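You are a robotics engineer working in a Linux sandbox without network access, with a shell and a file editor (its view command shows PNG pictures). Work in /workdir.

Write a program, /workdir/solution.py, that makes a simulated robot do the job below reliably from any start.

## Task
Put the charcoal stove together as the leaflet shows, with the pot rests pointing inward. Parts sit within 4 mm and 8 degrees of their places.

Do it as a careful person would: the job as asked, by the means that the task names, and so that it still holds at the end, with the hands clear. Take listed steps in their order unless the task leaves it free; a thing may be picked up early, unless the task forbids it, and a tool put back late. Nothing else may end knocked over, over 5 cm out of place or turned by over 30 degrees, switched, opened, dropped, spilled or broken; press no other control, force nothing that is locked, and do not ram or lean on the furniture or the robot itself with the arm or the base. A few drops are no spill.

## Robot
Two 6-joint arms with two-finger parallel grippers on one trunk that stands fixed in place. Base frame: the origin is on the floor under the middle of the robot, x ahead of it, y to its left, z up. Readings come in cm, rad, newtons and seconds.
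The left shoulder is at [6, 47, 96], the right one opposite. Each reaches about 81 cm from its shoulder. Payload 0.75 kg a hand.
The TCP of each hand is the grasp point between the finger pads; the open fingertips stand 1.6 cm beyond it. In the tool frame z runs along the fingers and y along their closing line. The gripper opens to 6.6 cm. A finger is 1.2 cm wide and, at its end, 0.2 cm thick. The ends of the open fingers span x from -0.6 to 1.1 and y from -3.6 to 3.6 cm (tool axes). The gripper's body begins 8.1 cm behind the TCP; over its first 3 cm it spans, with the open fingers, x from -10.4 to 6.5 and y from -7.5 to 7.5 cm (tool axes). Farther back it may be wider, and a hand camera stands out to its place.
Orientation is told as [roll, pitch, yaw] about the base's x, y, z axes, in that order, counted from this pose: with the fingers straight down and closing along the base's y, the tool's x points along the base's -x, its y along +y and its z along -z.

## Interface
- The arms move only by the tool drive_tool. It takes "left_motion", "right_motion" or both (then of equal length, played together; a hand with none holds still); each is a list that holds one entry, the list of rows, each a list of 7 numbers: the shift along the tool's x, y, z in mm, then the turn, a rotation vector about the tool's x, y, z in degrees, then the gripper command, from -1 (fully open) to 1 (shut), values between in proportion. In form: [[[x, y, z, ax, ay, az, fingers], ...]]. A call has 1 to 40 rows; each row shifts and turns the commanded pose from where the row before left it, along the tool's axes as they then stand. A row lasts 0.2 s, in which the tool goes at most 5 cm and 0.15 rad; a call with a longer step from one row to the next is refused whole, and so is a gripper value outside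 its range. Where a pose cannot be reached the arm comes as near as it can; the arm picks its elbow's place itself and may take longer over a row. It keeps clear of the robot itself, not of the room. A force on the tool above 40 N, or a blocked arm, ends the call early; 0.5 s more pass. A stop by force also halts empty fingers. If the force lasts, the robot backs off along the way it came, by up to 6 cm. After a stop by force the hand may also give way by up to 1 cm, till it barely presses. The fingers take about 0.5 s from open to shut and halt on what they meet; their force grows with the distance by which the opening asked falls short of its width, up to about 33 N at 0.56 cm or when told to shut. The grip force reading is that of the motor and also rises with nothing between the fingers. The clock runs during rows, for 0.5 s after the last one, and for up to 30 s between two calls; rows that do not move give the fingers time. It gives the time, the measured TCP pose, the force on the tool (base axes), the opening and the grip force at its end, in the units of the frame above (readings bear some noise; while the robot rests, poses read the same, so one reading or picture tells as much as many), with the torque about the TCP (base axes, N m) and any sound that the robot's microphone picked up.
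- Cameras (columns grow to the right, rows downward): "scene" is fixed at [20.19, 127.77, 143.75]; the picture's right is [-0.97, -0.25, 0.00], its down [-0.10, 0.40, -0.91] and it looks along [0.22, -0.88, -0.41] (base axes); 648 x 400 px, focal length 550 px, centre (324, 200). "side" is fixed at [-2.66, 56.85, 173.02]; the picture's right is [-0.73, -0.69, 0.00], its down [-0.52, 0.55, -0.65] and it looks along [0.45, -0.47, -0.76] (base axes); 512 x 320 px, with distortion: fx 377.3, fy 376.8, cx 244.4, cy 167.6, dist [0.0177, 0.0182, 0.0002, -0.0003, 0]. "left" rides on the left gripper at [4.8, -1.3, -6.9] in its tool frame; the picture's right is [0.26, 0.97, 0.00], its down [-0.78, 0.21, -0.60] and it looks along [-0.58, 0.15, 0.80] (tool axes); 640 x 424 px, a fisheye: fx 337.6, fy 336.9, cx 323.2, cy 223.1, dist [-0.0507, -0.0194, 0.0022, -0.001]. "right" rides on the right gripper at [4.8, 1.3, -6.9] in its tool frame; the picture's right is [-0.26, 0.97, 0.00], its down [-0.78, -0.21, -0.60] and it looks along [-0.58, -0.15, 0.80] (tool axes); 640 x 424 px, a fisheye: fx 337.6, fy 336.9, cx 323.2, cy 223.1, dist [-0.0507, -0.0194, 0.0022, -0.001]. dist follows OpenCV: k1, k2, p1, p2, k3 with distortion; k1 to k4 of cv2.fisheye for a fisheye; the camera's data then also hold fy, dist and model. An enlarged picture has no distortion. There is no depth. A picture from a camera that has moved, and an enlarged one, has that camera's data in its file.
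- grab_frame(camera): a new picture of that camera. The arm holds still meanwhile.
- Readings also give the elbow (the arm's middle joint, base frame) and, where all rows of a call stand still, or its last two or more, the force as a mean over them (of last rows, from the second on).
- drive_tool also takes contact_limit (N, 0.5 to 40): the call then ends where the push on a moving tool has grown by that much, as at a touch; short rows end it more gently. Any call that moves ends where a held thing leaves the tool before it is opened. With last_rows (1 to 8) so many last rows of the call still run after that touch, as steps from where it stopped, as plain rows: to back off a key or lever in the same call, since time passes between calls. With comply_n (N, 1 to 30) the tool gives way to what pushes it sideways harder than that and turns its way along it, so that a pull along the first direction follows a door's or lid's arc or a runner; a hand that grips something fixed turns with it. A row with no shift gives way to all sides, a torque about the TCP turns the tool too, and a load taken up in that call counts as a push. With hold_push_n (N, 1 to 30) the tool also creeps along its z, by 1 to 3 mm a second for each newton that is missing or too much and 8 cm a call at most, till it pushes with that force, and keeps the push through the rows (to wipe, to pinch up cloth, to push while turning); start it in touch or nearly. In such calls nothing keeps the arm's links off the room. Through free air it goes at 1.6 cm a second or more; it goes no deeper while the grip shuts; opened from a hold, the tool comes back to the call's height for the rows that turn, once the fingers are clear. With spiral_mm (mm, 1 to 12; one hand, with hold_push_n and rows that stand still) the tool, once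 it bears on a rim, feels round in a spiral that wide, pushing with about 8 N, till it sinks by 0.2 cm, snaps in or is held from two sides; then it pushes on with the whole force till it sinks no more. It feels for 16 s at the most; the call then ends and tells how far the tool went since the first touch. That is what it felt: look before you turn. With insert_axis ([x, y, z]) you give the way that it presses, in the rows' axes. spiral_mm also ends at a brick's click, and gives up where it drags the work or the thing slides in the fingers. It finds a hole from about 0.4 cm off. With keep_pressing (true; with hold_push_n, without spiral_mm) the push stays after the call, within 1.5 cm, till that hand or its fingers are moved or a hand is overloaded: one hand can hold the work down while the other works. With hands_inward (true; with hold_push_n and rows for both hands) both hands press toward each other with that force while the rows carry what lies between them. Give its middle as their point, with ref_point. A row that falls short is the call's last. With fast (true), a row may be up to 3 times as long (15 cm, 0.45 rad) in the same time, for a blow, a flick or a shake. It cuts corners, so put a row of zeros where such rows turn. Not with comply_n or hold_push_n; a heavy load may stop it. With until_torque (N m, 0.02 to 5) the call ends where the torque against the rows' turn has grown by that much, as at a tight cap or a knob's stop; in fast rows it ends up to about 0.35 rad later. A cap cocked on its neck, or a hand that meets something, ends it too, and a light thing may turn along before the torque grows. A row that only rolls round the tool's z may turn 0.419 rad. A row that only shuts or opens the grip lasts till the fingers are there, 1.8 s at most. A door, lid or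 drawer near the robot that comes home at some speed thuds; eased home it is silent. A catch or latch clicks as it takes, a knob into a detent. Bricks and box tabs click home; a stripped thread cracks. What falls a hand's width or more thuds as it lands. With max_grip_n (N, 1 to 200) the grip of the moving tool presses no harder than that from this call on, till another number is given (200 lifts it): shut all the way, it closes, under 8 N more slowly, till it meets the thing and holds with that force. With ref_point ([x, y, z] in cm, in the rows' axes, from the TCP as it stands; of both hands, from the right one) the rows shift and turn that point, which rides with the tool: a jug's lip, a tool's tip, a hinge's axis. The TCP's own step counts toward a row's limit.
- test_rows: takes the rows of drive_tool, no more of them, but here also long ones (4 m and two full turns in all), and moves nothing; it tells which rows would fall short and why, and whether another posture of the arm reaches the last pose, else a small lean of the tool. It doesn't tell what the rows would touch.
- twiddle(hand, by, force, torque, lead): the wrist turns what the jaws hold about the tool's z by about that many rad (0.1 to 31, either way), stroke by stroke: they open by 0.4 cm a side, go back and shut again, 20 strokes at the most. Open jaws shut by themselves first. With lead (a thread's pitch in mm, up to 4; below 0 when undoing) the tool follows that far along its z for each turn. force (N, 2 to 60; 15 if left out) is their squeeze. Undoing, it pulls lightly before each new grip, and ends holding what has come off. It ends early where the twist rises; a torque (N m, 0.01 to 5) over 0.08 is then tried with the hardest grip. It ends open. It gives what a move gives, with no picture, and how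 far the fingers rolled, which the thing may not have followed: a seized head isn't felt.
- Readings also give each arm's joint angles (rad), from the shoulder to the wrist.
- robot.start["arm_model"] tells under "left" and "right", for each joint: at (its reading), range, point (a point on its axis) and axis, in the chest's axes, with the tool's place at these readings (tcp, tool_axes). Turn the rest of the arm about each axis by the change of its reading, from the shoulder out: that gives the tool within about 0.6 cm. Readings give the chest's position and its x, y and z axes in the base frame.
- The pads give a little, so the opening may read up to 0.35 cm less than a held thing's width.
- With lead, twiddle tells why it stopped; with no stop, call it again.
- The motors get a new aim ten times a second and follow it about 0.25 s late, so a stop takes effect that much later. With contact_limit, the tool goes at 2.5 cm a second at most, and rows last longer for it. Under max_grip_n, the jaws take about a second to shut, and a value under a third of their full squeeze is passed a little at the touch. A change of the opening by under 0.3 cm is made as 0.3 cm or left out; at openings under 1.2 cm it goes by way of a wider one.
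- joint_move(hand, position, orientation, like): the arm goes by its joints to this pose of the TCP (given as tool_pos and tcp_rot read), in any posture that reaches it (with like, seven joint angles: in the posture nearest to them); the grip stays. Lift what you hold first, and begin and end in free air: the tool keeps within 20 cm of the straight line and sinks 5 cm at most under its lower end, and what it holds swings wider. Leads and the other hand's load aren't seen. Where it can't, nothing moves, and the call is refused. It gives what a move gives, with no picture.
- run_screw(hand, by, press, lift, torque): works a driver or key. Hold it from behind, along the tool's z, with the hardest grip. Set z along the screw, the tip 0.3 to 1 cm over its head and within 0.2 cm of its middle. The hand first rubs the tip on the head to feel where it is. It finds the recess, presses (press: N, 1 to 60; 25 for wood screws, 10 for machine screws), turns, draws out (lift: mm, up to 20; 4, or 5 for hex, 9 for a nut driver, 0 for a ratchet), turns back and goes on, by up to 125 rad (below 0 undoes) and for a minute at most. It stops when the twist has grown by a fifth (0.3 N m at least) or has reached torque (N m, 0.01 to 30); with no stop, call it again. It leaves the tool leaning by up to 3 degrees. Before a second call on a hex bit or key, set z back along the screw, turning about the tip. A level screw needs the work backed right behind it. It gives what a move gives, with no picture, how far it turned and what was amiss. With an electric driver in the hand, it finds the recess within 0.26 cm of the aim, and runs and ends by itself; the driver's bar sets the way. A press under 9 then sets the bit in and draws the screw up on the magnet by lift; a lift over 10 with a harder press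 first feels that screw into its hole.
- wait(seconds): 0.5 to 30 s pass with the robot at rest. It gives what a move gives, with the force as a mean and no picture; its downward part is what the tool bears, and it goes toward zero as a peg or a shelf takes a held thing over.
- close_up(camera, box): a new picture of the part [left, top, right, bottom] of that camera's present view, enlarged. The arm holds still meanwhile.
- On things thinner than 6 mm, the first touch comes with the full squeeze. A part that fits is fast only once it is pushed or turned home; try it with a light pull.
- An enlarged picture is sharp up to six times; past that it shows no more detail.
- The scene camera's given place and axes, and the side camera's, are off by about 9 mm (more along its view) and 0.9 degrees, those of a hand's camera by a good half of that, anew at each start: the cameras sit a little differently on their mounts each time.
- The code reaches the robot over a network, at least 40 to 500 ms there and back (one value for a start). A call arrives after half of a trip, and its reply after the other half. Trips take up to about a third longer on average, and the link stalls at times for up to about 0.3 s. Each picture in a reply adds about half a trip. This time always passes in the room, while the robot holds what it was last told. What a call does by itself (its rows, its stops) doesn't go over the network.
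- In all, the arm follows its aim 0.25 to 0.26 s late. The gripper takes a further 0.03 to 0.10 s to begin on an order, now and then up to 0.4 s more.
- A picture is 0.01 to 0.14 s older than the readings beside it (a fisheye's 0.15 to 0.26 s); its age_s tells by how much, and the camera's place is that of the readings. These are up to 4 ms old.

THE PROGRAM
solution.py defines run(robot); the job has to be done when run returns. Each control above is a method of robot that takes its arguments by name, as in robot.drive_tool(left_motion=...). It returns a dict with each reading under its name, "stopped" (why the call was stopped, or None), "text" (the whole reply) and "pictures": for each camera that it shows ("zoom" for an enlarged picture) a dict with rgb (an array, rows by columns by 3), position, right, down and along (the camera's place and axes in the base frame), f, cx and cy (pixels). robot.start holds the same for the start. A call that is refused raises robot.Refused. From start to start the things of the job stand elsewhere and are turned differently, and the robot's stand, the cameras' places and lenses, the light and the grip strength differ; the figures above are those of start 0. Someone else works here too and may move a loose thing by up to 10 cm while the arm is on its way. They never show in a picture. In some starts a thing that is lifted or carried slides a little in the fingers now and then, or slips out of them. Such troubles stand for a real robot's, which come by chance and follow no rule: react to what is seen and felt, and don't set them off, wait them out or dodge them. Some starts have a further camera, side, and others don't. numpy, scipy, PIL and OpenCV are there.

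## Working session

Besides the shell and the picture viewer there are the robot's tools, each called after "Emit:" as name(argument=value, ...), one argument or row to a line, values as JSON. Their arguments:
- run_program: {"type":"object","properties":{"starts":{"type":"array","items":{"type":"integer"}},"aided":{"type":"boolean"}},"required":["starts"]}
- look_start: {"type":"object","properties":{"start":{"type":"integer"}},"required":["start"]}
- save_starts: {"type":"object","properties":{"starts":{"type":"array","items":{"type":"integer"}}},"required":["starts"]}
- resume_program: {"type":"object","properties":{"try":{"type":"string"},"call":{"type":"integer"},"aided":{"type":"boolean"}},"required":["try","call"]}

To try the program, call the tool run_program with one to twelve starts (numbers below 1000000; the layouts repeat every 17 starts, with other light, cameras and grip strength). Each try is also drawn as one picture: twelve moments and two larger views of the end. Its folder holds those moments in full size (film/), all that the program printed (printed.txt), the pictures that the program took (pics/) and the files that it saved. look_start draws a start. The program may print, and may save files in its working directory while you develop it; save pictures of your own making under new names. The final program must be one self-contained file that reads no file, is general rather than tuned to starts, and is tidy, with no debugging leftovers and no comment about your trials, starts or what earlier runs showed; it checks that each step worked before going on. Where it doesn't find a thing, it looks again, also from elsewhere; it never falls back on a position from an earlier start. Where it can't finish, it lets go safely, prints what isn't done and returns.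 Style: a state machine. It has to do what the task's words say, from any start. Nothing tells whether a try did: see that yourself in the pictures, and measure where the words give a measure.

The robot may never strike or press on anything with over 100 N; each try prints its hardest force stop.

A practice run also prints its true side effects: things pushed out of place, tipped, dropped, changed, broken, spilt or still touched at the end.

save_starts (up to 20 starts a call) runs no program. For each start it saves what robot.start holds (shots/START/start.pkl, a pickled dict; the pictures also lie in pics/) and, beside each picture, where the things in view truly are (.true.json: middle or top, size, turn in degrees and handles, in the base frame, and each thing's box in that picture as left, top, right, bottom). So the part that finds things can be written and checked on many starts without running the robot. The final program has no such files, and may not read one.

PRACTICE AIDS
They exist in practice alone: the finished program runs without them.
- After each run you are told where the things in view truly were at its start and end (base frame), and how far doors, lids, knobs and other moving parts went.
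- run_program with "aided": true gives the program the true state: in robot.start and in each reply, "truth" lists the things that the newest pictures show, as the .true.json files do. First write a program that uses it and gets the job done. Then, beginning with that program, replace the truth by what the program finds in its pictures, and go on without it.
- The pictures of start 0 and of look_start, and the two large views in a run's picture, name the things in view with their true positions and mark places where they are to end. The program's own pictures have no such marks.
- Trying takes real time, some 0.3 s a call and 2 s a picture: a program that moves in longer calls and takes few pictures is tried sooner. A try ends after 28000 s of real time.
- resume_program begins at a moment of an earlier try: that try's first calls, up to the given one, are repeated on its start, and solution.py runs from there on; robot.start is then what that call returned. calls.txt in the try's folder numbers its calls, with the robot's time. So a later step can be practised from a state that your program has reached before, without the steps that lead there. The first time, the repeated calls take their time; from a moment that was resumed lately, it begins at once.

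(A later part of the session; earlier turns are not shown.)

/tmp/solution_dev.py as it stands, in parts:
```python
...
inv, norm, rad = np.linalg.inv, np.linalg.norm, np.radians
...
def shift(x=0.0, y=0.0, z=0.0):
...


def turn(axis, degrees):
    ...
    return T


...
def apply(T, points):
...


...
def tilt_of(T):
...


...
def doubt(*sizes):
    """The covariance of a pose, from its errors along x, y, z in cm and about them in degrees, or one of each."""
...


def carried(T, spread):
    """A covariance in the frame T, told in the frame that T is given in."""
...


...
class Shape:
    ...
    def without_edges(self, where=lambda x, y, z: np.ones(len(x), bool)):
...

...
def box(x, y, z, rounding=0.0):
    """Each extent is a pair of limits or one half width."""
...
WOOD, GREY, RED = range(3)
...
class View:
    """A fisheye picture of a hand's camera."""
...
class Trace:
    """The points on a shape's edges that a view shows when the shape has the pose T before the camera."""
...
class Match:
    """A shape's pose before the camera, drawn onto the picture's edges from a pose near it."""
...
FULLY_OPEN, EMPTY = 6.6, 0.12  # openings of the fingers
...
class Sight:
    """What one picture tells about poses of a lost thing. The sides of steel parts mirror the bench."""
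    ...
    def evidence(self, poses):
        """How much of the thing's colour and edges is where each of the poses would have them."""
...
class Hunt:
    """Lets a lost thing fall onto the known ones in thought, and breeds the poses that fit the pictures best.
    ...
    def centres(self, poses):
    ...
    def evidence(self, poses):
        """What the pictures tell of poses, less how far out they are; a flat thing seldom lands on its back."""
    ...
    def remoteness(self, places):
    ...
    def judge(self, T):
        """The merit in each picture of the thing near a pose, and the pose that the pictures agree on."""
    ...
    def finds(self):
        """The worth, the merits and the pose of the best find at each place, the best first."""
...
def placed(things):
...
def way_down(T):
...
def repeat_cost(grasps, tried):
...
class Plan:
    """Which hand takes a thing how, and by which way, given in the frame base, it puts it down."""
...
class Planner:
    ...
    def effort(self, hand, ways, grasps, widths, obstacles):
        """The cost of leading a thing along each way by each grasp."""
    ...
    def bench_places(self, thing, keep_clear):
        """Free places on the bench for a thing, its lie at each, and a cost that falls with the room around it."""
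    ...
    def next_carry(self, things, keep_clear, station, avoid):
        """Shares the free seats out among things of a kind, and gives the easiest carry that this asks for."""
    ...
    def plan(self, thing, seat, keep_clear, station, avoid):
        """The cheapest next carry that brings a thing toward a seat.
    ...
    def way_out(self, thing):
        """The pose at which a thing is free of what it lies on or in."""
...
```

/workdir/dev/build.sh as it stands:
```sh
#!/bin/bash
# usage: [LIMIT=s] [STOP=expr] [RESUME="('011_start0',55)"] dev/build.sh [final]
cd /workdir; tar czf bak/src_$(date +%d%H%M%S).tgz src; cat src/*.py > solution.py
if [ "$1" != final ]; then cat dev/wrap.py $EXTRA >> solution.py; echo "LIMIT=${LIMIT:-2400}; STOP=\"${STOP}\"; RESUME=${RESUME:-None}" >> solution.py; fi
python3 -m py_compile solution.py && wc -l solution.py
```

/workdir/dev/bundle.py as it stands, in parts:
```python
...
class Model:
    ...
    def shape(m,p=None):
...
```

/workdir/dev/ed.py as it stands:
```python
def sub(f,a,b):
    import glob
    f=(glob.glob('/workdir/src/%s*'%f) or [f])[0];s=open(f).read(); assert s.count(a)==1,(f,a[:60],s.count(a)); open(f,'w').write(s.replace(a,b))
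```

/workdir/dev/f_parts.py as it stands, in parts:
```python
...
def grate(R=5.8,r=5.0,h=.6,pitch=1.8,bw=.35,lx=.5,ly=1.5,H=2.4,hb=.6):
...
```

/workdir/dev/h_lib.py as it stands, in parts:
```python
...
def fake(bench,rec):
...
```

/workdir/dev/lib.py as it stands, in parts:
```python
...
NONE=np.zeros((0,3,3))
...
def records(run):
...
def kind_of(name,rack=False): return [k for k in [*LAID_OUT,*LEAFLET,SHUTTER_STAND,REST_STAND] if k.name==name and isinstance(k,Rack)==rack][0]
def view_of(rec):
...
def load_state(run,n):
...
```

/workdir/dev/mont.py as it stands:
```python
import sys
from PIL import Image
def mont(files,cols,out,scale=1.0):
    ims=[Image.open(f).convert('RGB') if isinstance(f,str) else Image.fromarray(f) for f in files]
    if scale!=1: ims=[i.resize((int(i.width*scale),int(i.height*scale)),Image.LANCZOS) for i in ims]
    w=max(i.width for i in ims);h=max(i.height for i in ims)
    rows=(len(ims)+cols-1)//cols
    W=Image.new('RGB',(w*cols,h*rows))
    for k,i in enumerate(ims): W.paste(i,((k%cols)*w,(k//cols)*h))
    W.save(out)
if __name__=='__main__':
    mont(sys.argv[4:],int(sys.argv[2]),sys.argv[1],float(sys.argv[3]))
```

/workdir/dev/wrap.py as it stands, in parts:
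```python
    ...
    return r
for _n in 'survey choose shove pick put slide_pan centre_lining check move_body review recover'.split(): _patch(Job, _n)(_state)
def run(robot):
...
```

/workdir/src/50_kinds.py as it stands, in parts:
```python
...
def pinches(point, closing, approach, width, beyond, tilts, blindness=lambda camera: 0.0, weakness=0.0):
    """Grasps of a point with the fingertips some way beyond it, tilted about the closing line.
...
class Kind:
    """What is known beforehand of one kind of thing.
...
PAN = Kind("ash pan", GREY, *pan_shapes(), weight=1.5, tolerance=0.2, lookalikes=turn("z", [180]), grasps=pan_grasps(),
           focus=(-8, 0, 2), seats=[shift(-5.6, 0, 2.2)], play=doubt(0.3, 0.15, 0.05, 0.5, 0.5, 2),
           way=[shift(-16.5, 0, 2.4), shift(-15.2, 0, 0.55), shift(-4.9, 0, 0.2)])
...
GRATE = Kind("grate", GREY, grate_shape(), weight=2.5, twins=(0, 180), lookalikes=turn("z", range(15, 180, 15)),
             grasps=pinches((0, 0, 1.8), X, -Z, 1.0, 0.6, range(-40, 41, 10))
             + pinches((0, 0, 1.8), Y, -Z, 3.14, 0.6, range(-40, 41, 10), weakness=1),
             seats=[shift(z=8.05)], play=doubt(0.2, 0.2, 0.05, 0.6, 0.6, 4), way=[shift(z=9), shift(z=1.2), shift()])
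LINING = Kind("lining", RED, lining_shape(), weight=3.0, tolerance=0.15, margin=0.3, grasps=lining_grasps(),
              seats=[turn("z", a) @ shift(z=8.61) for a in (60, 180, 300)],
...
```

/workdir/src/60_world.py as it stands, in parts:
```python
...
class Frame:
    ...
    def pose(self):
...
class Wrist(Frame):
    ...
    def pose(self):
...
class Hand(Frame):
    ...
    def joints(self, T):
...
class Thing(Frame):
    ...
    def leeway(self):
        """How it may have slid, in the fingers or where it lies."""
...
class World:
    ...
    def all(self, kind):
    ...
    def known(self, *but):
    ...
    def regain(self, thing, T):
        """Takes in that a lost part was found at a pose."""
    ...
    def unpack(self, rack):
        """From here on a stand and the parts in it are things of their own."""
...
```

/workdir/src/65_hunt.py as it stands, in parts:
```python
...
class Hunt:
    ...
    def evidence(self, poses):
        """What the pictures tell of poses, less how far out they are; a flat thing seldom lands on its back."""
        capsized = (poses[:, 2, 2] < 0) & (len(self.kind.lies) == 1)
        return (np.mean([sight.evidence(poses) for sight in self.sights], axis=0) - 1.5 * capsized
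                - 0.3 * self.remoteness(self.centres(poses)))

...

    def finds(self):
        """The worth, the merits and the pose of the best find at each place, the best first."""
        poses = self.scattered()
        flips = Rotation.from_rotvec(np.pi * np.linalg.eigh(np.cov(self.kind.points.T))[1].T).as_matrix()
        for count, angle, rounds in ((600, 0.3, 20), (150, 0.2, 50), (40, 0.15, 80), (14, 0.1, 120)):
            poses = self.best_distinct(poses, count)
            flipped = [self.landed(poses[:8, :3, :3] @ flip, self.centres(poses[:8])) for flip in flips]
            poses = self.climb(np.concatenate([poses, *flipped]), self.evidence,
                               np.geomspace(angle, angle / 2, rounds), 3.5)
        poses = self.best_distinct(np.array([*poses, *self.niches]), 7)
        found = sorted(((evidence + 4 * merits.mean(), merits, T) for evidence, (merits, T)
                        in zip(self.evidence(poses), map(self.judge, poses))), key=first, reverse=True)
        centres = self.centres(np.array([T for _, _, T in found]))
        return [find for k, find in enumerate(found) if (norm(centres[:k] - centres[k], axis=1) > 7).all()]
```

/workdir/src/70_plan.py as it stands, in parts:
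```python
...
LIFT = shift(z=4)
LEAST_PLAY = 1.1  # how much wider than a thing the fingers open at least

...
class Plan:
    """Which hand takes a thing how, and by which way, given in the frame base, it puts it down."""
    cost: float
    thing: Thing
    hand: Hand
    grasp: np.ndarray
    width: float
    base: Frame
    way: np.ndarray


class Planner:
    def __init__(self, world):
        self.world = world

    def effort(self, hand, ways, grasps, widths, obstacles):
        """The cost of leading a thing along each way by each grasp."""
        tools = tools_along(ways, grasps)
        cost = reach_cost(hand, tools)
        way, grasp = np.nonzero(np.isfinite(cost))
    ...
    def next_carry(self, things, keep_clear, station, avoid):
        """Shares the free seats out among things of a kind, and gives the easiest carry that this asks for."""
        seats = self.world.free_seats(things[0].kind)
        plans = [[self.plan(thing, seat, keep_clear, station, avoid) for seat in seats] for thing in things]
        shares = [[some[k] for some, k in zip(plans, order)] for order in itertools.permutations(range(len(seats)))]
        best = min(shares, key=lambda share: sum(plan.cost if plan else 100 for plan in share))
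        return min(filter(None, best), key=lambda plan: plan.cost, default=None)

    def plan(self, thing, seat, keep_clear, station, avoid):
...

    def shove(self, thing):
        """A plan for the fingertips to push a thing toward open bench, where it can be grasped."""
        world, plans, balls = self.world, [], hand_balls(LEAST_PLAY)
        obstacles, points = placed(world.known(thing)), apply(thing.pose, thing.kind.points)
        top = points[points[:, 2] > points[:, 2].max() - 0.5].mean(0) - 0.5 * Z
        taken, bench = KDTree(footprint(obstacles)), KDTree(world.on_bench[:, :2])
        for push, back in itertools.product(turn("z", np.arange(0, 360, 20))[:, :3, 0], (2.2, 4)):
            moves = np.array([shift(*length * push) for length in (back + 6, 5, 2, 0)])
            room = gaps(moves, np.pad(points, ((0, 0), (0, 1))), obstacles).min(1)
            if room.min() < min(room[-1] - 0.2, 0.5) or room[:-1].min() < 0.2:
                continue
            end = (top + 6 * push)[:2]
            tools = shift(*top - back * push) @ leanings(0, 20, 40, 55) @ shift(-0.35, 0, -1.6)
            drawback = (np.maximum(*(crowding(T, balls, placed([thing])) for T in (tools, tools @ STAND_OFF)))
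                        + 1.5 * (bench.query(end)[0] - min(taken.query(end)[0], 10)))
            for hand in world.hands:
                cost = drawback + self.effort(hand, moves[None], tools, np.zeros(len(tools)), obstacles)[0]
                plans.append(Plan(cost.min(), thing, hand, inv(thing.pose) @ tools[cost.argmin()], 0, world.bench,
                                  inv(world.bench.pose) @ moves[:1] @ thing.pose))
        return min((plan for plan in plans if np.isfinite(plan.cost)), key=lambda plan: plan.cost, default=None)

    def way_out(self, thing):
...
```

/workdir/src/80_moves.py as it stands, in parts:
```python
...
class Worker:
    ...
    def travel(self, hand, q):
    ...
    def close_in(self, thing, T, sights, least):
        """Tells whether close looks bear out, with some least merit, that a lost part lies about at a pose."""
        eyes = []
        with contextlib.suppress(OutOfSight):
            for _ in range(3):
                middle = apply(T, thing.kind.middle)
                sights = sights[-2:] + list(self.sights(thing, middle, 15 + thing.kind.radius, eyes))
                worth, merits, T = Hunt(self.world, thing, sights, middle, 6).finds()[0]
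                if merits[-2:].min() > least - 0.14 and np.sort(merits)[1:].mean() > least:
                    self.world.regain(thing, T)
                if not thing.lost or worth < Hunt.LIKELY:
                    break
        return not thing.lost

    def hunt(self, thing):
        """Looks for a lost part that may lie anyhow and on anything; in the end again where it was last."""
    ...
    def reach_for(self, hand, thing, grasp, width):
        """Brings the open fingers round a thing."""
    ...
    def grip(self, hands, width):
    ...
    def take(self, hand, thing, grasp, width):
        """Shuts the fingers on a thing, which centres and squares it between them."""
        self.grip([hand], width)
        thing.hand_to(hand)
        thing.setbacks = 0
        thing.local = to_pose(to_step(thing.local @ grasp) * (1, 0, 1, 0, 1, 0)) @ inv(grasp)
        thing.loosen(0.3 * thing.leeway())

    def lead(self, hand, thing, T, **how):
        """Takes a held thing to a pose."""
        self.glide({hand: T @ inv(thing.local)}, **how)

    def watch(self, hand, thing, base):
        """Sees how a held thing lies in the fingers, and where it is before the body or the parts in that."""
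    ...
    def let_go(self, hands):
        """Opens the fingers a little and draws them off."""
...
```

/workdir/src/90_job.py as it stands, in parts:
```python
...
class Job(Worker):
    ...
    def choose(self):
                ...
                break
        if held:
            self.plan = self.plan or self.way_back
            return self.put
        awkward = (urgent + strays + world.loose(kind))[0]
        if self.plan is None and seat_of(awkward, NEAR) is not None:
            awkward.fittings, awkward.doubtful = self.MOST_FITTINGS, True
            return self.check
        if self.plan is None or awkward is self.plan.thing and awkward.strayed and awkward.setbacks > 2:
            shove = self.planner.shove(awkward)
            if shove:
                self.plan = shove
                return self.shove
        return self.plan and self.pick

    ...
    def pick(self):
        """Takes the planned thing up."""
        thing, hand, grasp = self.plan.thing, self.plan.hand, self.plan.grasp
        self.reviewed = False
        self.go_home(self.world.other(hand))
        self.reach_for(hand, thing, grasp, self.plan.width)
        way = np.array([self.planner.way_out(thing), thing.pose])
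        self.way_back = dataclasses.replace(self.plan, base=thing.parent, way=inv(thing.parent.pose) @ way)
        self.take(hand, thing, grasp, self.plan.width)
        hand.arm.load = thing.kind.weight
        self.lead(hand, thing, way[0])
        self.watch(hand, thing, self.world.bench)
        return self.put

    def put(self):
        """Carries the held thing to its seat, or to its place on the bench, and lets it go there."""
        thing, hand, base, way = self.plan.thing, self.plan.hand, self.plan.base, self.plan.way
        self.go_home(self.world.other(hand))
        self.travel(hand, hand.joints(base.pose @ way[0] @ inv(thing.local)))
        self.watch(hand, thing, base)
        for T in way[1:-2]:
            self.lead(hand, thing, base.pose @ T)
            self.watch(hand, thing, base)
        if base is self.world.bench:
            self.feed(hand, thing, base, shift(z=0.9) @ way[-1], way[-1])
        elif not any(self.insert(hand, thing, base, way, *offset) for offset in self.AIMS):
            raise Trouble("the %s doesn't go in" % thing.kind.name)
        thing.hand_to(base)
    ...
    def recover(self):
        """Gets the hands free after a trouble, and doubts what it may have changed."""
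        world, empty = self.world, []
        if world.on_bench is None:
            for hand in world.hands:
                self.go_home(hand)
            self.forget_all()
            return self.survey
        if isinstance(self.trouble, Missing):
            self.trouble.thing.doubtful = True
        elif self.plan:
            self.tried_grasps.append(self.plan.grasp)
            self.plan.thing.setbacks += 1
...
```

View /workdir/pics/a.png

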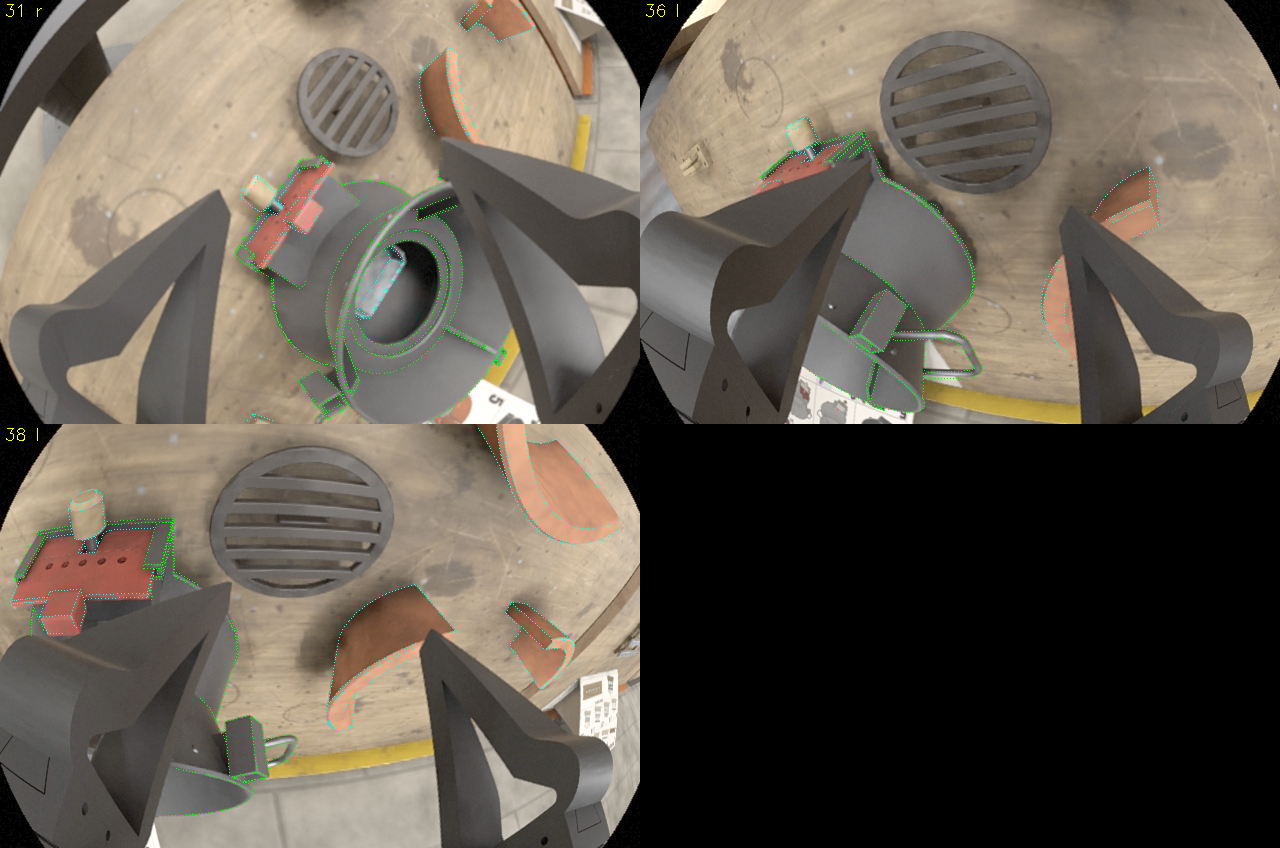

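```bash
cd /workdir && cat > dev/c_side.py <<'E'
from h_lib import *
def both(recs,bench,c,name='grate',tag=''):
    x=NS(kind=kind_of(name));S=[]
    for rec in recs:
        W,h=fake(bench,rec);W.niches=lambda t:[];S.append(Sight(W,h,view_of(rec),x))
    out=[]
    for side in (1,-1):
        H=Hunt(W,x,S,c,6)
        H.evidence=lambda poses:(np.mean([s.evidence(poses) for s in H.sights],axis=0)-3*(side*poses[:,2,2]<0)-0.3*H.remoteness(H.centres(poses)))
        w,M,T=H.finds()[0];out.append('%+d: w %.2f %s at %s tilt %.0f ev %.2f'%(side,w,M,apply(T,x.kind.middle),tilt_of(T),H.evidence(T[None])[0]))
    print(tag,*out,sep='\n   ',flush=True)
if __name__=='__main__':
    R=records('051_start109');ns=[k for k in R if k>29 and 'pic' in R[k]];print(ns)
    both([R[n] for n in ns[:2]],None,np.array([42,13,77.]),tag='far')
    both([R[n] for n in ns[:4]],None,np.array([42,13,77.]),tag='near')
    D=pickle.load(open('drops.pkl','rb'))+pickle.load(open('hunts.pkl','rb'))
    for i,d in enumerate(D):
        if d['name'] in('grate','ash pan') and d['truth']: both(d['recs'][:4],d.get('bench'),np.array(d['truth']['centre']),d['name'],'%d %s %s tilt %s'%(i,d['name'],d['truth']['centre'],d['truth']['tilt']))
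E
cd dev && timeout 550 ./py c_side.py
```

```text
[31, 34, 36, 38]
far
   +1: w 4.91 [0.73 0.76] at [41.73 13.66 77.04] tilt 0 ev 1.94
   -1: w 5.06 [0.75 0.78] at [41.68 13.64 75.34] tilt 179 ev 1.96
near
   +1: w 4.82 [0.73 0.76 0.73 0.78] at [41.68 13.6  77.03] tilt 0 ev 1.97
   -1: w 5.08 [0.75 0.78 0.75 0.8 ] at [41.66 13.59 75.27] tilt 180 ev 1.97
3 grate [40.0, 11.8, 75.2] tilt 0
   +1: w 5.34 [0.78 0.78 0.82] at [40.29 11.72 75.09] tilt 1 ev 2.12
   -1: w 4.52 [0.76 0.76 0.8 ] at [40.25 11.73 73.38] tilt 179 ev 2.02
12 grate [42.4, 13.8, 75.2] tilt 0
   +1: w 4.86 [0.7  0.77 0.8 ] at [42.72 13.82 75.22] tilt 0 ev 1.83
   -1: w 4.16 [0.69 0.76 0.79] at [42.71 13.85 73.49] tilt 179 ev 1.83
22 grate [43.2, 9.5, 78.1] tilt 34
   +1: w 4.62 [0.73 0.82 0.85] at [43.39  9.94 78.06] tilt 34 ev 1.39
   -1: w 4.43 [0.7  0.8  0.82] at [43.24  8.94 76.57] tilt 146 ev 1.30
27 grate [35.1, 3.5, 75.2] tilt 0
   +1: w 5.12 [0.83 0.72 0.84] at [34.55  3.74 75.21] tilt 0 ev 1.92
   -1: w 4.34 [0.81 0.72 0.79] at [34.56  3.75 73.51] tilt 179 ev 1.82
38 ash pan [43.2, -16.7, 75.2] tilt 0
   +1: w 4.86 [0.69 0.74 0.76 0.7 ] at [ 43.09 -16.4   75.23] tilt 1 ev 2.37
   -1: w 5.24 [0.81 0.76 0.75 0.8 ] at [ 43.09 -16.42  75.39] tilt 179 ev 2.65
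```

```bash
cd /workdir && sed -n 95,235p src/30_vision.py; ls -d runs/*/views.pkl | wc -l; ls -d runs/04[3-9]*/views.pkl | head -40 | tr '\n' ' '
```

```text
    def shadow(self, triangles, margin):
        """The pixels that these triangles cover."""
        triangles = triangles[(np.linalg.det(triangles) < 0) & (unit(triangles)[..., 2].max(1, initial=0) > 0.3)]
        steps = np.linspace(0, 1, 8, endpoint=False)[:, None]
        loops = triangles[:, :, None] * (1 - steps) + np.roll(triangles, -1, 1)[:, :, None] * steps
        mask = np.zeros(self.covered.shape, np.uint8)
        for loop in np.rint(self.project(loops.reshape(-1, 24, 3))).astype(np.int32):
            cv2.fillPoly(mask, [loop], 1)
        return cv2.dilate(mask, np.ones((2 * margin + 1,) * 2, np.uint8)) > 0

    def cover(self, triangles, margin):
        self.covered |= self.shadow(triangles, margin)

    def shows(self, points, screens):
        seen = ~self.read(self.covered, self.project(points))
        seen[seen] = ~hidden(points[seen], screens)
        return seen

    def flow(self, T, points):
        """The pixels of a thing's points, and how they move with a small step of the thing."""
        seen = apply(T, points)
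        pixels = self.project(seen)
        slope = np.stack([(self.project(seen + 1e-4 * T[:3, i]) - pixels) / 1e-4 for i in range(3)], axis=-1)
        return pixels, np.concatenate([slope, np.cross(points[:, None], slope)], axis=-1)


class Trace:
    """The points on a shape's edges that a view shows when the shape has the pose T before the camera."""

    def __init__(self, view, shape, T, screens, count):
        eye = inv(T)[:3, 3]
        a, b, n1, n2 = shape.edges.transpose(1, 0, 2)
        facing = dot(n1, eye - a) > 0
        outline = facing != (dot(n2, eye - a) > 0)
        length = norm(view.project(apply(T, a)) - view.project(apply(T, b)), axis=1)
        ends = np.cumsum(length * (outline | shape.sharp & facing))
        self.spacing = max(3.0, ends[-1] / count)
        marks = np.arange(self.spacing / 2, ends[-1], self.spacing)
        i = np.searchsorted(ends, marks)
        share = (ends[i] - marks) / length[i]
        seen = view.shows(apply(T, b[i] + (a - b)[i] * share[:, None]), np.r_[apply(T, shape.triangles), screens])
        i = i[seen]
        self.view, self.points = view, shape.on_edges(i, share[seen], outline[i], eye)
        self.length = len(i) * self.spacing
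        self.pixels, self.flow = view.flow(T, self.points)
        self.normals = unit(dot(self.flow[..., :3], (b - a)[i, None]))[:, ::-1] * (1, -1)
        self.layers = layer_of(self.normals)
        self.across = dot(self.flow.transpose(0, 2, 1), self.normals[:, None])
        self.weights = np.where(outline[i], 1.0, 0.5)
        self.vagueness = (0.012 + 0.4 * shape.rounding[i] * ~outline[i]) * norm(self.across[:, :3], axis=1)

    def support(self, steps, edge_map):
        """How well the points lie on edges after each of these steps."""
        moved = (steps.astype(np.float32) @ self.flow.reshape(-1, 6).T.astype(np.float32)).reshape(len(steps), -1, 2)
        spot = ((moved + self.pixels.astype(np.float32) + 0.5) / 2).astype(np.int32)
        found = edge_map[self.layers, spot[..., 1].clip(0, edge_map.shape[1] - 1),
                         spot[..., 0].clip(0, edge_map.shape[2] - 1)]
        return found @ self.weights / self.weights.sum()

    def crossings(self, reach):
        """The offsets and strengths of the picture's edges across each point."""
        offsets = np.arange(-reach - 1, reach + 1.01, 0.5)
        lines = self.pixels[:, None] + self.normals[:, None] * offsets[:, None]
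        tangents = self.normals[:, None, ::-1] * (-1, 1)
        profile = np.mean([cv2.remap(self.view.tone, (lines + k * tangents).astype(np.float32), None,
                                     cv2.INTER_CUBIC, borderMode=cv2.BORDER_REPLICATE) for k in range(-2, 3)], 0)
        change = profile[:, 2:] - profile[:, :-2]
        slope, contrast = norm(change, axis=2), norm(change / np.maximum(profile[:, 1:-1], 20), axis=2)[:, 1:-1]
        before, here, after = slope[:, :-2], slope[:, 1:-1], slope[:, 2:]
        exact = offsets[2:-2] + np.clip((before - after) / np.minimum(before - 2 * here + after, -1e-9), -1, 1) / 4
        strength = (here > before) * (here >= after) * (contrast > 0.02) * contrast ** 2 / (contrast ** 2 + 0.045 ** 2)
        best = np.argsort(-strength, axis=1)[:, :5]
        return np.take_along_axis(exact, best, 1), np.take_along_axis(strength, best, 1)


class Match:
    """A shape's pose before the camera, drawn onto the picture's edges from a pose near it."""

    def __init__(self, view, shape, start, guess, spread, screens, reaches=(7, 4, 3)):
        self.pose, self.score, self.length, self.surprise = start, 0.0, 0.0, 0.0
        belief = inv(spread)
        for reach in reaches:
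            trace = Trace(view, shape, self.pose, screens, 900 if reach == reaches[-1] else 400)
            if len(trace.points) < 8:
                return
            offsets, strengths = trace.crossings(reach)
            J, step, back = trace.across, np.zeros(6), to_step(inv(self.pose) @ guess)
            for width in np.hypot(np.geomspace(reach / 2, max(reach / 5, 0.75), 6)[:, None], trace.vagueness):
                pull = strengths * bell(offsets - (J @ step)[:, None], width)
                total = pull.sum(1)
                weight = min(1.0, trace.spacing / 20) / (total + 0.25) / width ** 2
                information = J.T @ (J * (weight * total)[:, None])
                gradient = J.T @ (weight * (pull * offsets).sum(1))
                step = np.linalg.solve(information + belief, gradient + belief @ back)
            self.pose = self.pose @ to_pose(step)
        agreement = (strengths * bell(offsets - (J @ step)[:, None], np.hypot(1.25, trace.vagueness))).max(1)
        self.score = agreement @ trace.weights / trace.weights.sum()
        self.length, self.middle = trace.length, trace.points.mean(0)
        self.information, self.gradient = information, gradient - information @ step
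        self.surprise = (step - back) @ belief @ (step - back)

    @property
    def worth(self):
        return self.score - 0.003 * self.surprise

    def worth_beside(self, other):
        """The worth, with the edges that show in another match and not in this one counted as met by chance."""
        return min(self.worth, CHANCE + (self.worth - CHANCE) * (self.length + 1) / (0.95 * other.length + 1))


def likely_poses(view, shape, guess, spread, screens, count):
    """Scatters poses about a guess, breeds those that lie best on edges, and gives the best distinct ones."""
    trace = Trace(view, shape, guess, screens, 300)
    if len(trace.points) < 8:
        return []
    random = np.random.default_rng(0)
    metric = trace.across.T @ trace.across / len(trace.points)
    doubt = np.sqrt(np.trace(metric @ spread))
    if doubt < 1.5:
        return []
    belief = inv(2 * spread)
    coarse, fine = view.edge_maps
    steps = random.normal(size=(int(np.clip(15 * doubt ** 2, 300, 5000)), 6)) @ np.linalg.cholesky(2 * spread).T
    for edge_map, scatter in ((coarse, 3.0), (coarse, 1.5), (fine, 0.7), (fine, None)):
        worth = trace.support(steps, edge_map) - 0.004 * dot(steps @ belief, steps)
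        ranked, parents = steps[np.argsort(-worth)[:400]], []
        while len(ranked) and len(parents) < (16 if scatter else count):
            parents.append(ranked[0])
            apart = ranked - ranked[0]
            ranked = ranked[dot(apart @ metric, apart) > 9]
        steps = np.array(parents)
        if scatter:
            noise = random.normal(size=(len(steps), 40, 6)) @ np.linalg.cholesky(inv(belief + metric / scatter ** 2)).T
            steps = np.r_[steps, (steps[:, None] + noise).reshape(-1, 6)]
    return [guess @ to_pose(step) for step in steps]


def best_match(view, shape, guess, spread, screens, count=3):
    matches = [Match(view, shape, start, guess, spread, screens)
               for start in [guess] + likely_poses(view, shape, guess, spread, screens, count)]
    return max(matches, key=lambda match: match.worth_beside(matches[0]))
101
runs/043_start60/views.pkl runs/044_start72/views.pkl runs/044_start73/views.pkl runs/044_start74/views.pkl runs/044_start75/views.pkl runs/044_start76/views.pkl runs/044_start77/views.pkl runs/044_start78/views.pkl runs/044_start79/views.pkl runs/044_start80/views.pkl runs/044_start81/views.pkl runs/044_start82/views.pkl runs/044_start83/views.pkl runs/046_start91/views.pkl runs/047_start38/views.pkl runs/047_start73/views.pkl runs/047_start81/views.pkl runs/047_start91/views.pkl 
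```

```bash
cd /workdir && cat > dev/c_lug.py <<'E'
from h_lib import *
FLIP=shift(z=0.65)@turn('y',180);LUG=box(0.49,1.6,(0.65,2.46),0.11).without_edges(lambda x,y,z:z<1)
def test(rec):
    h,op,cam,H,things=rec.get('after',rec['before']);g=[T for k,r,T in things if k=='grate']
    if not g: return
    T=g[0];d=norm(T[:3,3]);e=inv(T)[:3,3]
    if d>30 or e[2]/d<0.6: return
    v=view_of(rec);scr=np.concatenate([NONE]+[apply(P,kind_of(k,r).shape.triangles) for k,r,P in things if k!='grate'])
    if Trace(v,LUG,T,scr,300).length<0.7*Trace(View(unpack(rec['pic'][0]),rec['pic'][1]),LUG,T,NONE,300).length or Trace(v,GRATE.shape,T,scr,300).length<600: return
    sp=carried(shift(),doubt(0.1,1));a,b=(Match(v,GRATE.shape,P,P,sp,scr) for P in (T,T@FLIP))
    l=Match(v,LUG,a.pose,a.pose,doubt(0.02,0.2),scr,(3,))
    return d,a.score,a.score-b.score,l.score,(H@cam@T)[2,3]
if __name__=='__main__':
  for run in sys.argv[1:]:
    R=records(run);o=[(n,test(R[n])) for n in sorted(R) if 'pic' in R[n] and n>28 and (n%2 or '109' in run)];o=np.array([(n,*x) for n,x in o if x])
    for nm,sel in (('bench',o[:,5]<77),('body',abs(o[:,5]-82)<.6)) if len(o) else ():
        s=o[sel&(o[:,1]>14)]
        if len(s): print(run,nm,len(s),'diff min %.3f med %.3f'%(s[:,3].min(),np.median(s[:,3])),'lug min %.2f med %.2f max %.2f'%(s[:,4].min(),np.median(s[:,4]),s[:,4].max()),flush=True)
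E
cat > dev/c_lug2.py <<'E'
from c_lug import *
R=records('051_start109');x=NS(kind=GRATE);S=[]
for n in (31,34,36,38):
    W,h=fake(None,R[n]);W.niches=lambda t:[];S.append(Sight(W,h,view_of(R[n]),x))
T=Hunt(W,x,S,np.array([42,13,77.]),6).finds()[0][2]
for s in S:
    a,b=(Match(s.view,GRATE.shape,P,P,doubt(0.2,1),s.screens) for P in (s.back@T,s.back@T@FLIP))
    print('%.3f'%(a.score-b.score),'lug %.2f'%Match(s.view,LUG,a.pose,a.pose,doubt(0.02,0.2),s.screens,(3,)).score)
E
cd dev && (timeout 500 ./py c_lug.py 044_start7{2,3,4,5,6,7} > /tmp/a.txt & timeout 500 ./py c_lug.py 044_start7{8,9} 044_start8{0,1,2,3} > /tmp/b.txt; wait; cat /tmp/a.txt /tmp/b.txt; ./py c_lug2.py)
```

```text
044_start72 bench 1 diff min 0.016 med 0.016 lug min 0.82 med 0.82 max 0.82
044_start72 body 8 diff min 0.003 med 0.034 lug min 0.80 med 0.84 max 0.92
044_start73 bench 2 diff min 0.020 med 0.034 lug min 0.77 med 0.80 max 0.82
044_start73 body 5 diff min 0.017 med 0.035 lug min 0.79 med 0.82 max 0.87
044_start74 body 5 diff min -0.017 med 0.029 lug min 0.00 med 0.82 max 0.87
044_start75 bench 2 diff min 0.025 med 0.038 lug min 0.75 med 0.79 max 0.83
044_start75 body 3 diff min 0.030 med 0.052 lug min 0.78 med 0.87 max 0.88
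044_start76 bench 2 diff min 0.031 med 0.040 lug min 0.78 med 0.81 max 0.84
044_start76 body 13 diff min 0.004 med 0.022 lug min 0.65 med 0.77 max 0.90
044_start77 body 6 diff min -0.025 med 0.030 lug min 0.64 med 0.76 max 0.84
044_start78 bench 4 diff min 0.035 med 0.041 lug min 0.76 med 0.80 max 0.86
044_start79 body 1 diff min 0.006 med 0.006 lug min 0.76 med 0.76 max 0.76
044_start80 bench 1 diff min 0.027 med 0.027 lug min 0.70 med 0.70 max 0.70
044_start80 body 3 diff min -0.011 med -0.002 lug min 0.00 med 0.00 max 0.87
044_start81 bench 1 diff min 0.038 med 0.038 lug min 0.81 med 0.81 max 0.81
044_start81 body 9 diff min 0.023 med 0.046 lug min 0.81 med 0.85 max 0.86
044_start82 bench 3 diff min 0.037 med 0.044 lug min 0.60 med 0.74 max 0.84
044_start82 body 12 diff min -0.008 med 0.021 lug min 0.60 med 0.63 max 0.74
044_start83 body 5 diff min 0.018 med 0.041 lug min 0.65 med 0.78 max 0.94
-0.024 lug 0.43
-0.010 lug 0.38
-0.020 lug 0.34
-0.028 lug 0.44
```

```bash
cd /workdir/dev && cat > /tmp/e.py <<'E'
from ed import sub
sub('50','''LINING = Kind("lining",''','''BARS = Kind("grate's bars", GREY, box(1.9, 5, (0, 0.65)),
            grasps=pinches((0, 0, 0.3), X, Z, 3.8, 0.25, range(-20, 21, 10)))
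OVER = shift(z=0.65) @ turn("y", 180)  # turns the grate over onto itself, but for its lug
LINING = Kind("lining",''')
sub('65','''less how far out they are; a flat thing seldom lands on its back."""
        capsized = (poses[:, 2, 2] < 0) & (len(self.kind.lies) == 1)
''','''less how far out they are; the pan seldom lands on its back."""
        capsized = (poses[:, 2, 2] < 0) & (self.kind is PAN)
''')
sub('65','''    def finds(self):''','''    def likelier_side(self, T):
        """The grate at a pose, or turned over there, as the pictures have it; its lug can't stick in the bench."""
        def worth(side):
            return self.judge(side)[0].mean() - (apply(side, GRATE.points)[:, 2].min() < self.heights.min() - 1)

        return max(T, T @ OVER, key=worth)

    def finds(self):''')
sub('80','''                worth, merits, T = Hunt(self.world, thing, sights, middle, 6).finds()[0]
''','''                hunt = Hunt(self.world, thing, sights, middle, 6)
                worth, merits, T = hunt.finds()[0]
''')
sub('80','''self.world.regain(thing, T)''','''self.world.regain(thing, hunt.likelier_side(T) if thing.kind is GRATE else T)''')
sub('80','''        """Shuts the fingers on a thing, which centres and squares it between them."""
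        self.grip([hand], width)
''','''        """Shuts the fingers on a thing, which centres and squares it between them.

        Where they meet nothing on a fallen grate, its lug is on the other side.
        """
        try:
            self.grip([hand], width)
        except Trouble:
            if thing.kind is GRATE and thing.strayed and hand.arm.opening < EMPTY:
                thing.put(thing.parent, thing.local @ OVER, thing.leeway())
            raise
''')
sub('70','''    """Which hand takes a thing how, and by which way, given in the frame base, it puts it down."""
''','''    """Which hand takes a thing how, and by which way, given in the frame base, it puts it down or hands it onward."""
''')
sub('70','''    way: np.ndarray

''','''    way: np.ndarray
    onward: "Plan" = None

''')
sub('70','''    def shove(self, thing):''','''    def handover(self, grate, avoid):
        """A plan for one hand to hold the capsized grate out by its bars, so that the other gets it by the lug."""
        world, plans = self.world, []
        obstacles, way_up = placed(world.known(grate)), np.array([[self.way_out(grate), grate.pose]])
        places, _, place_costs = self.bench_places(grate, [])
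        for giver, taker in itertools.permutations(world.hands):
            meetings = MEETING @ turn("x", -90 * giver.arm.sign) @ turn("z", np.arange(0, 360, 15))[:, None]
            ups, gives = (self.effort(giver, ways, BARS.grasps, BARS.widths, obstacles) for ways in (way_up, meetings))
            downs, takes = (self.effort(taker, ways, GRATE.grasps, GRATE.widths, obstacles)
                            for ways in (way_down(places[:60]), meetings))
            downs += place_costs[:60, None]
            gives += ups + repeat_cost(BARS.grasps, avoid)
            takes += downs.min(0) + GRATE.weakness + repeat_cost(GRATE.grasps, avoid)
            costs = gives.min(1) + takes.min(1)
            meeting = costs.argmin()
            bars, lug = gives[meeting].argmin(), takes[meeting].argmin()
            onward = Plan(0, grate, taker, GRATE.grasps[lug], GRATE.widths[lug], world.bench,
                          way_down(inv(world.bench.pose) @ places[downs[:, lug].argmin()]))
            plans.append(Plan(costs.min(), grate, giver, BARS.grasps[bars], BARS.widths[bars], world.bench,
                              inv(world.bench.pose) @ meetings[meeting], onward))
        return cheapest(plans)

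    def shove(self, thing):''')
sub('70','''        return min((plan for plan in plans if np.isfinite(plan.cost)), key=lambda plan: plan.cost, default=None)
''','''        return cheapest(plans)
''')
sub('70','''        return min(filter(None, best), key=lambda plan: plan.cost, default=None)
''','''        return cheapest(filter(None, best))
''')
sub('70','''class Planner:''','''def cheapest(plans):
    return min((plan for plan in plans if np.isfinite(plan.cost)), key=lambda plan: plan.cost, default=None)


class Planner:''')
sub('70','''LEAST_PLAY = 1.1''','''MEETING = shift(34, 0, 100)  # where one hand takes a thing over from the other
LEAST_PLAY = 1.1''')
sub('90','''        if self.plan is None or awkward is''','''        if self.plan is None and awkward.kind is GRATE and tilt_of(awkward.pose) > 90:
            self.plan = self.planner.handover(awkward, self.tried_grasps)
        if self.plan is None or awkward is''')
sub('90','''        self.watch(hand, thing, self.world.bench)
        return self.put
''','''        self.watch(hand, thing, self.world.bench)
        return self.hand_over if self.plan.onward else self.put

    def hand_over(self):
        """Holds the thing out, and the other hand takes it from its far side."""
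        thing, giver, taker = self.plan.thing, self.plan.hand, self.plan.onward.hand
        self.travel(giver, giver.joints(self.plan.base.pose @ self.plan.way[0] @ inv(thing.local)))
        self.watch(giver, thing, self.plan.base)
        self.plan = self.plan.onward
        self.reach_for(taker, thing, self.plan.grasp, self.plan.width)
        self.take(taker, thing, self.plan.grasp, self.plan.width)
        self.way_back, taker.arm.load = self.plan, thing.kind.weight
        self.let_go([giver])
        self.watch(taker, thing, self.plan.base)
        return self.choose
''')
sub('90','''            self.trouble.thing.doubtful = True
''','''            self.trouble.thing.doubtful = self.trouble.thing.parent not in world.hands
''')
sub('wrap.py','choose shove pick put','choose shove pick hand_over put')
E
cp /tmp/e.py e_tmp.py && python3 e_tmp.py && rm e_tmp.py && cat > /tmp/t.py <<'E'
from lib import *
name,J=load_state('051_start109',38);W=J.world;g=W.all(GRATE)[0];g.local=g.local@OVER
print(len(BARS.grasps));t=time.time();print(J.planner.next_carry([g],[],None,[]),time.time()-t)
p=J.planner.handover(g,[]);print(time.time()-t,p.cost,p.hand.name,p.onward.hand.name,p.onward.width)
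M=W.bench.pose@p.way[0];print(M)
for q in (p,p.onward): print((M@q.grasp)[:3],q.hand.joints(M@q.grasp))
print(g.pose@p.grasp, W.bench.pose@p.onward.way[-1])
E
cp /tmp/t.py t.py; ./py t.py
```

```text
10
None 0.45278453826904297
0.7699759006500244 4.604535009581099 left right 1.0
[[  1.   0.   0.  34.]
 [  0.   0.  -1.   0.]
 [  0.   1.   0. 100.]
 [  0.   0.   0.   1.]]
[[  0.     1.     0.    34.  ]
 [  0.34   0.    -0.94   0.85]
 [ -0.94   0.    -0.34 100.79]] [ 0.81  0.27  1.86  1.6   0.71 -2.02]
[[  0.     1.     0.    34.  ]
 [  0.64   0.     0.77  -2.79]
 [  0.77   0.    -0.64 100.37]] [0.79 0.22 1.72 0.92 0.77 1.8 ]
[[ 0.07 -1.    0.02 41.62]
 [-0.94 -0.08 -0.34 14.4 ]
 [ 0.34  0.   -0.94 77.3 ]
 [ 0.    0.    0.    1.  ]] [[  1.     0.03   0.    38.5 ]
 [ -0.03   1.     0.   -22.5 ]
 [  0.     0.     1.    74.12]
 [  0.     0.     0.     1.  ]]
```

```bash
cd /workdir && STOP="W.all(GRATE)[0].seat is not None" EXTRA=dev/x_capsized.py dev/build.sh
```

```text
2655 solution.py
```

Emit:
resume_program(
  try="049_start109",
  call=175,
)

```text
start 109: the program ran to its end; ended at 728 s after 198 calls; force stops 0; side effects: none; picture: runs/052_start109/film.png
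truly, at the start (base frame, cm): ash pan middle [33.5, -21.0, 75.2], turned -79.0 degrees; air shutter middle [37.0, -35.0, 78.9], turned -90.0 degrees; cast grate middle [32.8, 7.2, 75.2], turned -97.0 degrees; clay lining middle [52.4, 21.3, 77.8], turned -103.0 degrees; clay lining middle [49.9, 46.1, 77.8], turned 138.0 degrees; clay lining middle [31.0, 26.1, 77.8], turned -4.0 degrees; pot rest middle [53.4, -24.0, 78.5], turned 0.0 degrees; pot rest middle [53.4, -30.0, 78.5], turned 0.0 degrees; pot rest middle [53.4, -36.0, 78.5], turned 0.0 degrees; stove body middle [53.5, 0.0, 81.3], turned -90.0 degrees
truly, at the end (base frame, cm): ash pan middle [29.5, -7.9, 77.4], turned -55.0 degrees; air shutter middle [25.5, -10.8, 79.9], turned -55.0 degrees; cast grate middle [35.5, -3.8, 83.2], turned -55.0 degrees; clay lining middle [52.4, 21.3, 77.8], turned -103.0 degrees; clay lining middle [49.9, 46.1, 77.8], turned 138.0 degrees; clay lining middle [31.0, 26.1, 77.8], turned -4.0 degrees; pot rest middle [53.4, -24.0, 78.5], turned 0.0 degrees; pot rest middle [53.4, -30.0, 78.5], turned 0.0 degrees; pot rest middle [53.4, -36.0, 78.5], turned 0.0 degrees
Not fitted: lining, lining, lining, pot rest, pot rest, pot rest
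```

```bash
cd /workdir && r=$(ls -d runs/*start109 | tail -1); echo $r; awk '$1>=29' $r/log.txt | cut -c1-170 | head -90
```

```text
runs/052_start109
29 353s    find r body 0.71 [54.11  0.26  7.39] 1 0
29 353s WORLD 74.32 body(54.2 0.4 1) linin(31.1 26.0 -3) linin(49.6 46.5 139) linin(52.4 21.6 -101) pot r(56.7 -29.6 1) pot r(54.1 -35.7 1) pot r(54.0 -29.7 1) pot r(54.0
29 353s STATE check (46 real 11 cpu)
30 357s   move r [36.8 -2.4 96.7] err [-0.08 -0.09 -0.35] F [4. 4. 0.]
31 357s    see r body True [0.69] [-0.07 -0.26 0.11|0.1 0.0 -0.1] 
31 357s    see r lining True [0.71] [-0.29 0.27 0.08|0.0 0.2 -0.1] 
32 363s   move r [ 20.7 -45.9 109.2] err [-0.28  0.08  0.24] F [2. 1. 2.]
33 367s   move l [37.3 19.1 96.3] err [ 0.14 -0.36 -0.62] F [-4.  2. -0.]
34 367s    see l body True [0.72] [-0.04 -0.39 -0.12|0.2 0.0 -0.6] 
34 367s    see l lining True [0.67] [-0.01 0.11 0.02|0.0 0.0 -0.2] 
34 367s    see l lining True [0.9] [-0.05 -0.01 0.01|-0.0 0.0 -0.0] 
34 367s    see l lining True [0.76] [0.06 -0.02 0.00|-0.0 -0.0 -0.1] 
34 367s HUNT grate [42. 10. 77.] 18 5.1[0.76 0.77]@[41.6 13.6 75.4]/180
35 377s   move l [39.9 17.2 86.3] err [ 0.08 -0.29  0.32] F [-0. -0.  2.]
36 377s    see l body True [0.74] [0.14 -0.12 -0.01|-0.0 -0.1 -0.1] 
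36 377s    see l lining True [0.83] [-0.04 0.05 0.01|-0.0 -0.1 -0.0] 
36 377s    see l lining True [0.74] [0.07 0.02 -0.00|0.0 -0.0 -0.3] 
37 381s   move l [37.5  9.6 86.2] err [ 0.29  0.35 -0.09] F [-2.  5.  0.]
38 381s    see l body True [0.81] [0.00 0.02 -0.07|0.1 -0.0 0.1] 
38 381s    see l lining True [0.88] [0.02 0.04 -0.03|0.0 -0.1 0.2] 
38 381s    see l lining True [0.82] [-0.01 0.01 0.07|0.1 0.2 -0.0] 
38 381s HUNT grate [42. 14. 75.] 6 5.1[0.76 0.77 0.77 0.79]@[41.6 13.5 75.3]/180
38 381s STATE choose (83 real 33 cpu)
38 381s STATE pick (85 real 36 cpu) grate left to BENCH [34. -1. 26.] cost 4.5 at [41.6 13.5 75.3] tilt 20 [ 0.   0.8 -0.8]
39 398s   fingers [('l', 4.9, 4.9, 0.0)]
40 403s   move l [40.9 15.2 81.7] err [ 0.   -0.23 -0.29] F [ 3. -3. -2.]
41 403s    see l grate True [0.82] [-0.04 -0.07 0.06|0.5 -0.1 -0.1] 
42 405s   move l [41.  14.4 79.7] err [0.17 0.08 0.63] F [-2.  3.  2.]
43 405s    see l grate True [0.83] [0.00 0.02 -0.00|-0.1 -0.0 0.0] 
43 405s    off beside 0.25 short 0.60
44 407s   move l [40.8 14.3 79.1] err [-0.02 -0.06  0.09] F [-3.  2. -1.]
45 407s    see l grate True [0.82] [-0.01 -0.00 -0.01|-0.0 0.0 -0.0] 
45 407s    off beside 0.08 short 0.05
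46 409s   move l [41.  13.5 76.8] err [0.11 0.03 0.02] F [-4.  3.  3.]
47 409s    see l grate True [0.8] [-0.03 -0.00 -0.00|-0.1 0.3 0.1] 
47 409s    off beside 0.08 short 0.03
48 410s   fingers [('l', 0.0, 4.16, 32.8)]
49 412s   move l [40.8 13.5 80.3] err [-0.27  0.08 -0.46] F [-1. -0. -6.]
50 412s    see l grate True [0.82] [0.04 -0.04 -0.02|0.4 0.1 -0.0] grip[-0.01 0.04 -0.04|-0.1 0.4 -0.1]
50 412s STATE hand_over (105 real 36 cpu)
51 421s   move l [32.1  0.  99.6] err [-0.18 -0.08  0.03] F [ 3. -3. -4.]
52 421s    see l grate True [0.81] [-0.00 -0.02 -0.01|-0.2 -0.1 0.1] grip[0.01 0.04 -0.05|-0.0 0.2 0.1]
53 422s   fingers [('r', 2.1, 2.14, 0.0)]
54 428s   move r [ 33.   -6.6 103.1] err [-0.19  0.3  -1.16] F [-2. -2.  0.]
55 428s    see r grate True [0.79] [0.09 -0.17 -0.21|-0.0 0.2 0.4] 
56 430s   move r [ 33.2  -4.4 102.1] err [-0.03 -0.09  0.07] F [-2. -2. -0.]
57 430s    see r grate True [0.77] [0.01 -0.04 -0.04|-0.1 0.0 0.0] 
57 430s    off beside 0.03 short 0.15
58 432s   move r [ 33.3  -2.6 100.4] err [ 0.01 -0.11 -0.04] F [-2. -3. -0.]
59 432s    see r grate True [0.75] [0.03 0.01 0.04|-0.0 0.0 -0.0] 
59 432s    off beside 0.10 short 0.01
60 434s   fingers [('r', 0.0, 0.97, 32.7)]
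61 440s   fingers [('l', 5.26, 4.85, 0.1)]
62 442s   move l [ 32.2   5.3 101.9] err [-0.04 -0.03  0.47] F [ 2. -3. -1.]
63 442s    see r grate True [0.75] [0.03 -0.02 -0.02|-0.1 0.2 0.0] grip[-0.09 -0.03 0.04|-0.1 0.1 -0.1]
63 442s STATE choose (132 real 37 cpu)
63 442s STATE put (132 real 37 cpu)
64 448s   move l [ 20.4  46.2 108.7] err [-0.65  0.16 -0.28] F [ 1. -1.  2.]
65 453s   move r [ 35.7 -29.8  81.2] err [0.03 0.18 0.19] F [-3. -1.  0.]
66 453s    see r grate True [0.76] [-0.00 0.02 0.03|-0.1 0.0 -0.0] grip[0.00 0.00 -0.03|-0.1 0.1 0.0]
67 456s   move r [ 35.5 -29.7  78.5] err [-0.11  0.28  1.56] F [-5. -2. 25.]
68 456s    see r grate True [0.34 0.72] [-0.01 -0.01 1.04|-4.1 -8.3 0.1] grip[0.63 0.11 -0.85|6.4 4.2 5.2]
68 456s    off beside 0.29 short 2.63
69 463s   fingers [('r', 2.16, 1.31, 0.0)]
70 465s   move r [ 37.6 -26.7  82.6] err [-0.22  0.18 -0.13] F [-4. -3.  0.]
70 465s STATE check (150 real 38 cpu)
71 468s   move r [ 33.8 -23.5  87.5] err [ 0.15 -0.04 -0.12] F [ 2.  4. -2.]
72 470s   fingers [('r', 6.6, 6.6, 0.1)]
73 470s    see r grate False [0.4 0.4] [0.00 -0.00 0.00|-0.0 0.0 -0.0] 
73 470s    see r body None [] [-0.00 -0.00 0.00|0.0 -0.0 0.0] 
73 470s    see r pot rests' stand True [0.79] [0.01 0.04 -0.12|0.2 0.1 -0.0] 
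73 470s    see r pot rest True [0.79] [0.09 -0.00 0.14|0.3 1.0 -0.7] 
74 474s   move r [ 42.1 -31.4  88. ] err [0.03 0.07 0.08] F [-5. -2.  1.]
75 474s    see r grate False [0.42 0.43] [0.00 0.00 0.00|0.0 0.0 -0.0] 
75 474s    see r body None [] [-0.00 -0.00 0.00|0.0 -0.0 0.0] 
75 474s    see r pot rests' stand True [0.62 0.63] [0.06 -0.00 0.04|0.1 -0.1 -0.1] 
75 474s    see r pot rest True [0.78] [0.06 0.11 0.02|-0.6 1.2 -0.5] 
76 478s   move r [ 32.3 -35.6  88.2] err [-0.08  0.06  0.17] F [ 3.  1. -1.]
77 478s    see r grate False [0.43 0.45] [0.00 -0.00 0.00|-0.0 -0.0 0.0] 
77 478s    see r pot rests' stand True [0.73] [-0.15 0.03 -0.04|-0.1 0.1 0.1] 
77 478s    see r pot rest True [0.82] [0.01 0.01 0.03|-0.6 -0.5 0.5] 
77 478s    see r pot rest True [0.78] [0.02 -0.01 0.08|-0.3 -0.7 0.6] 
77 478s    see r pot rest True [0.83] [0.04 0.04 0.14|-0.8 0.6 0.3] 
78 481s   move r [ 28.7 -39.8  98.4] err [-0.26  0.14  0.05] F [-0.  0. -3.]
79 481s    find r grate 0.49 [ 36.   -28.49   1.23] 134 0
80 485s   move r [ 31.9 -35.6  90.3] err [ 0.06 -0.12 -0.26] F [ 1. -0.  1.]
81 485s    find r grate 0.46 [ 36.5  -28.14   1.23] 133 0
82 490s   move r [ 33.5 -20.8  90.1] err [ 0.08 -0.03 -0.2 ] F [-2. -4.  0.]
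84 494s   move r [ 32.  -17.3 100.3] err [ 0.13  0.02 -0.41] F [ 1.  1. -2.]
85 494s    find r grate 0.47 [ 36.01 -29.78   1.23] 120 0
```

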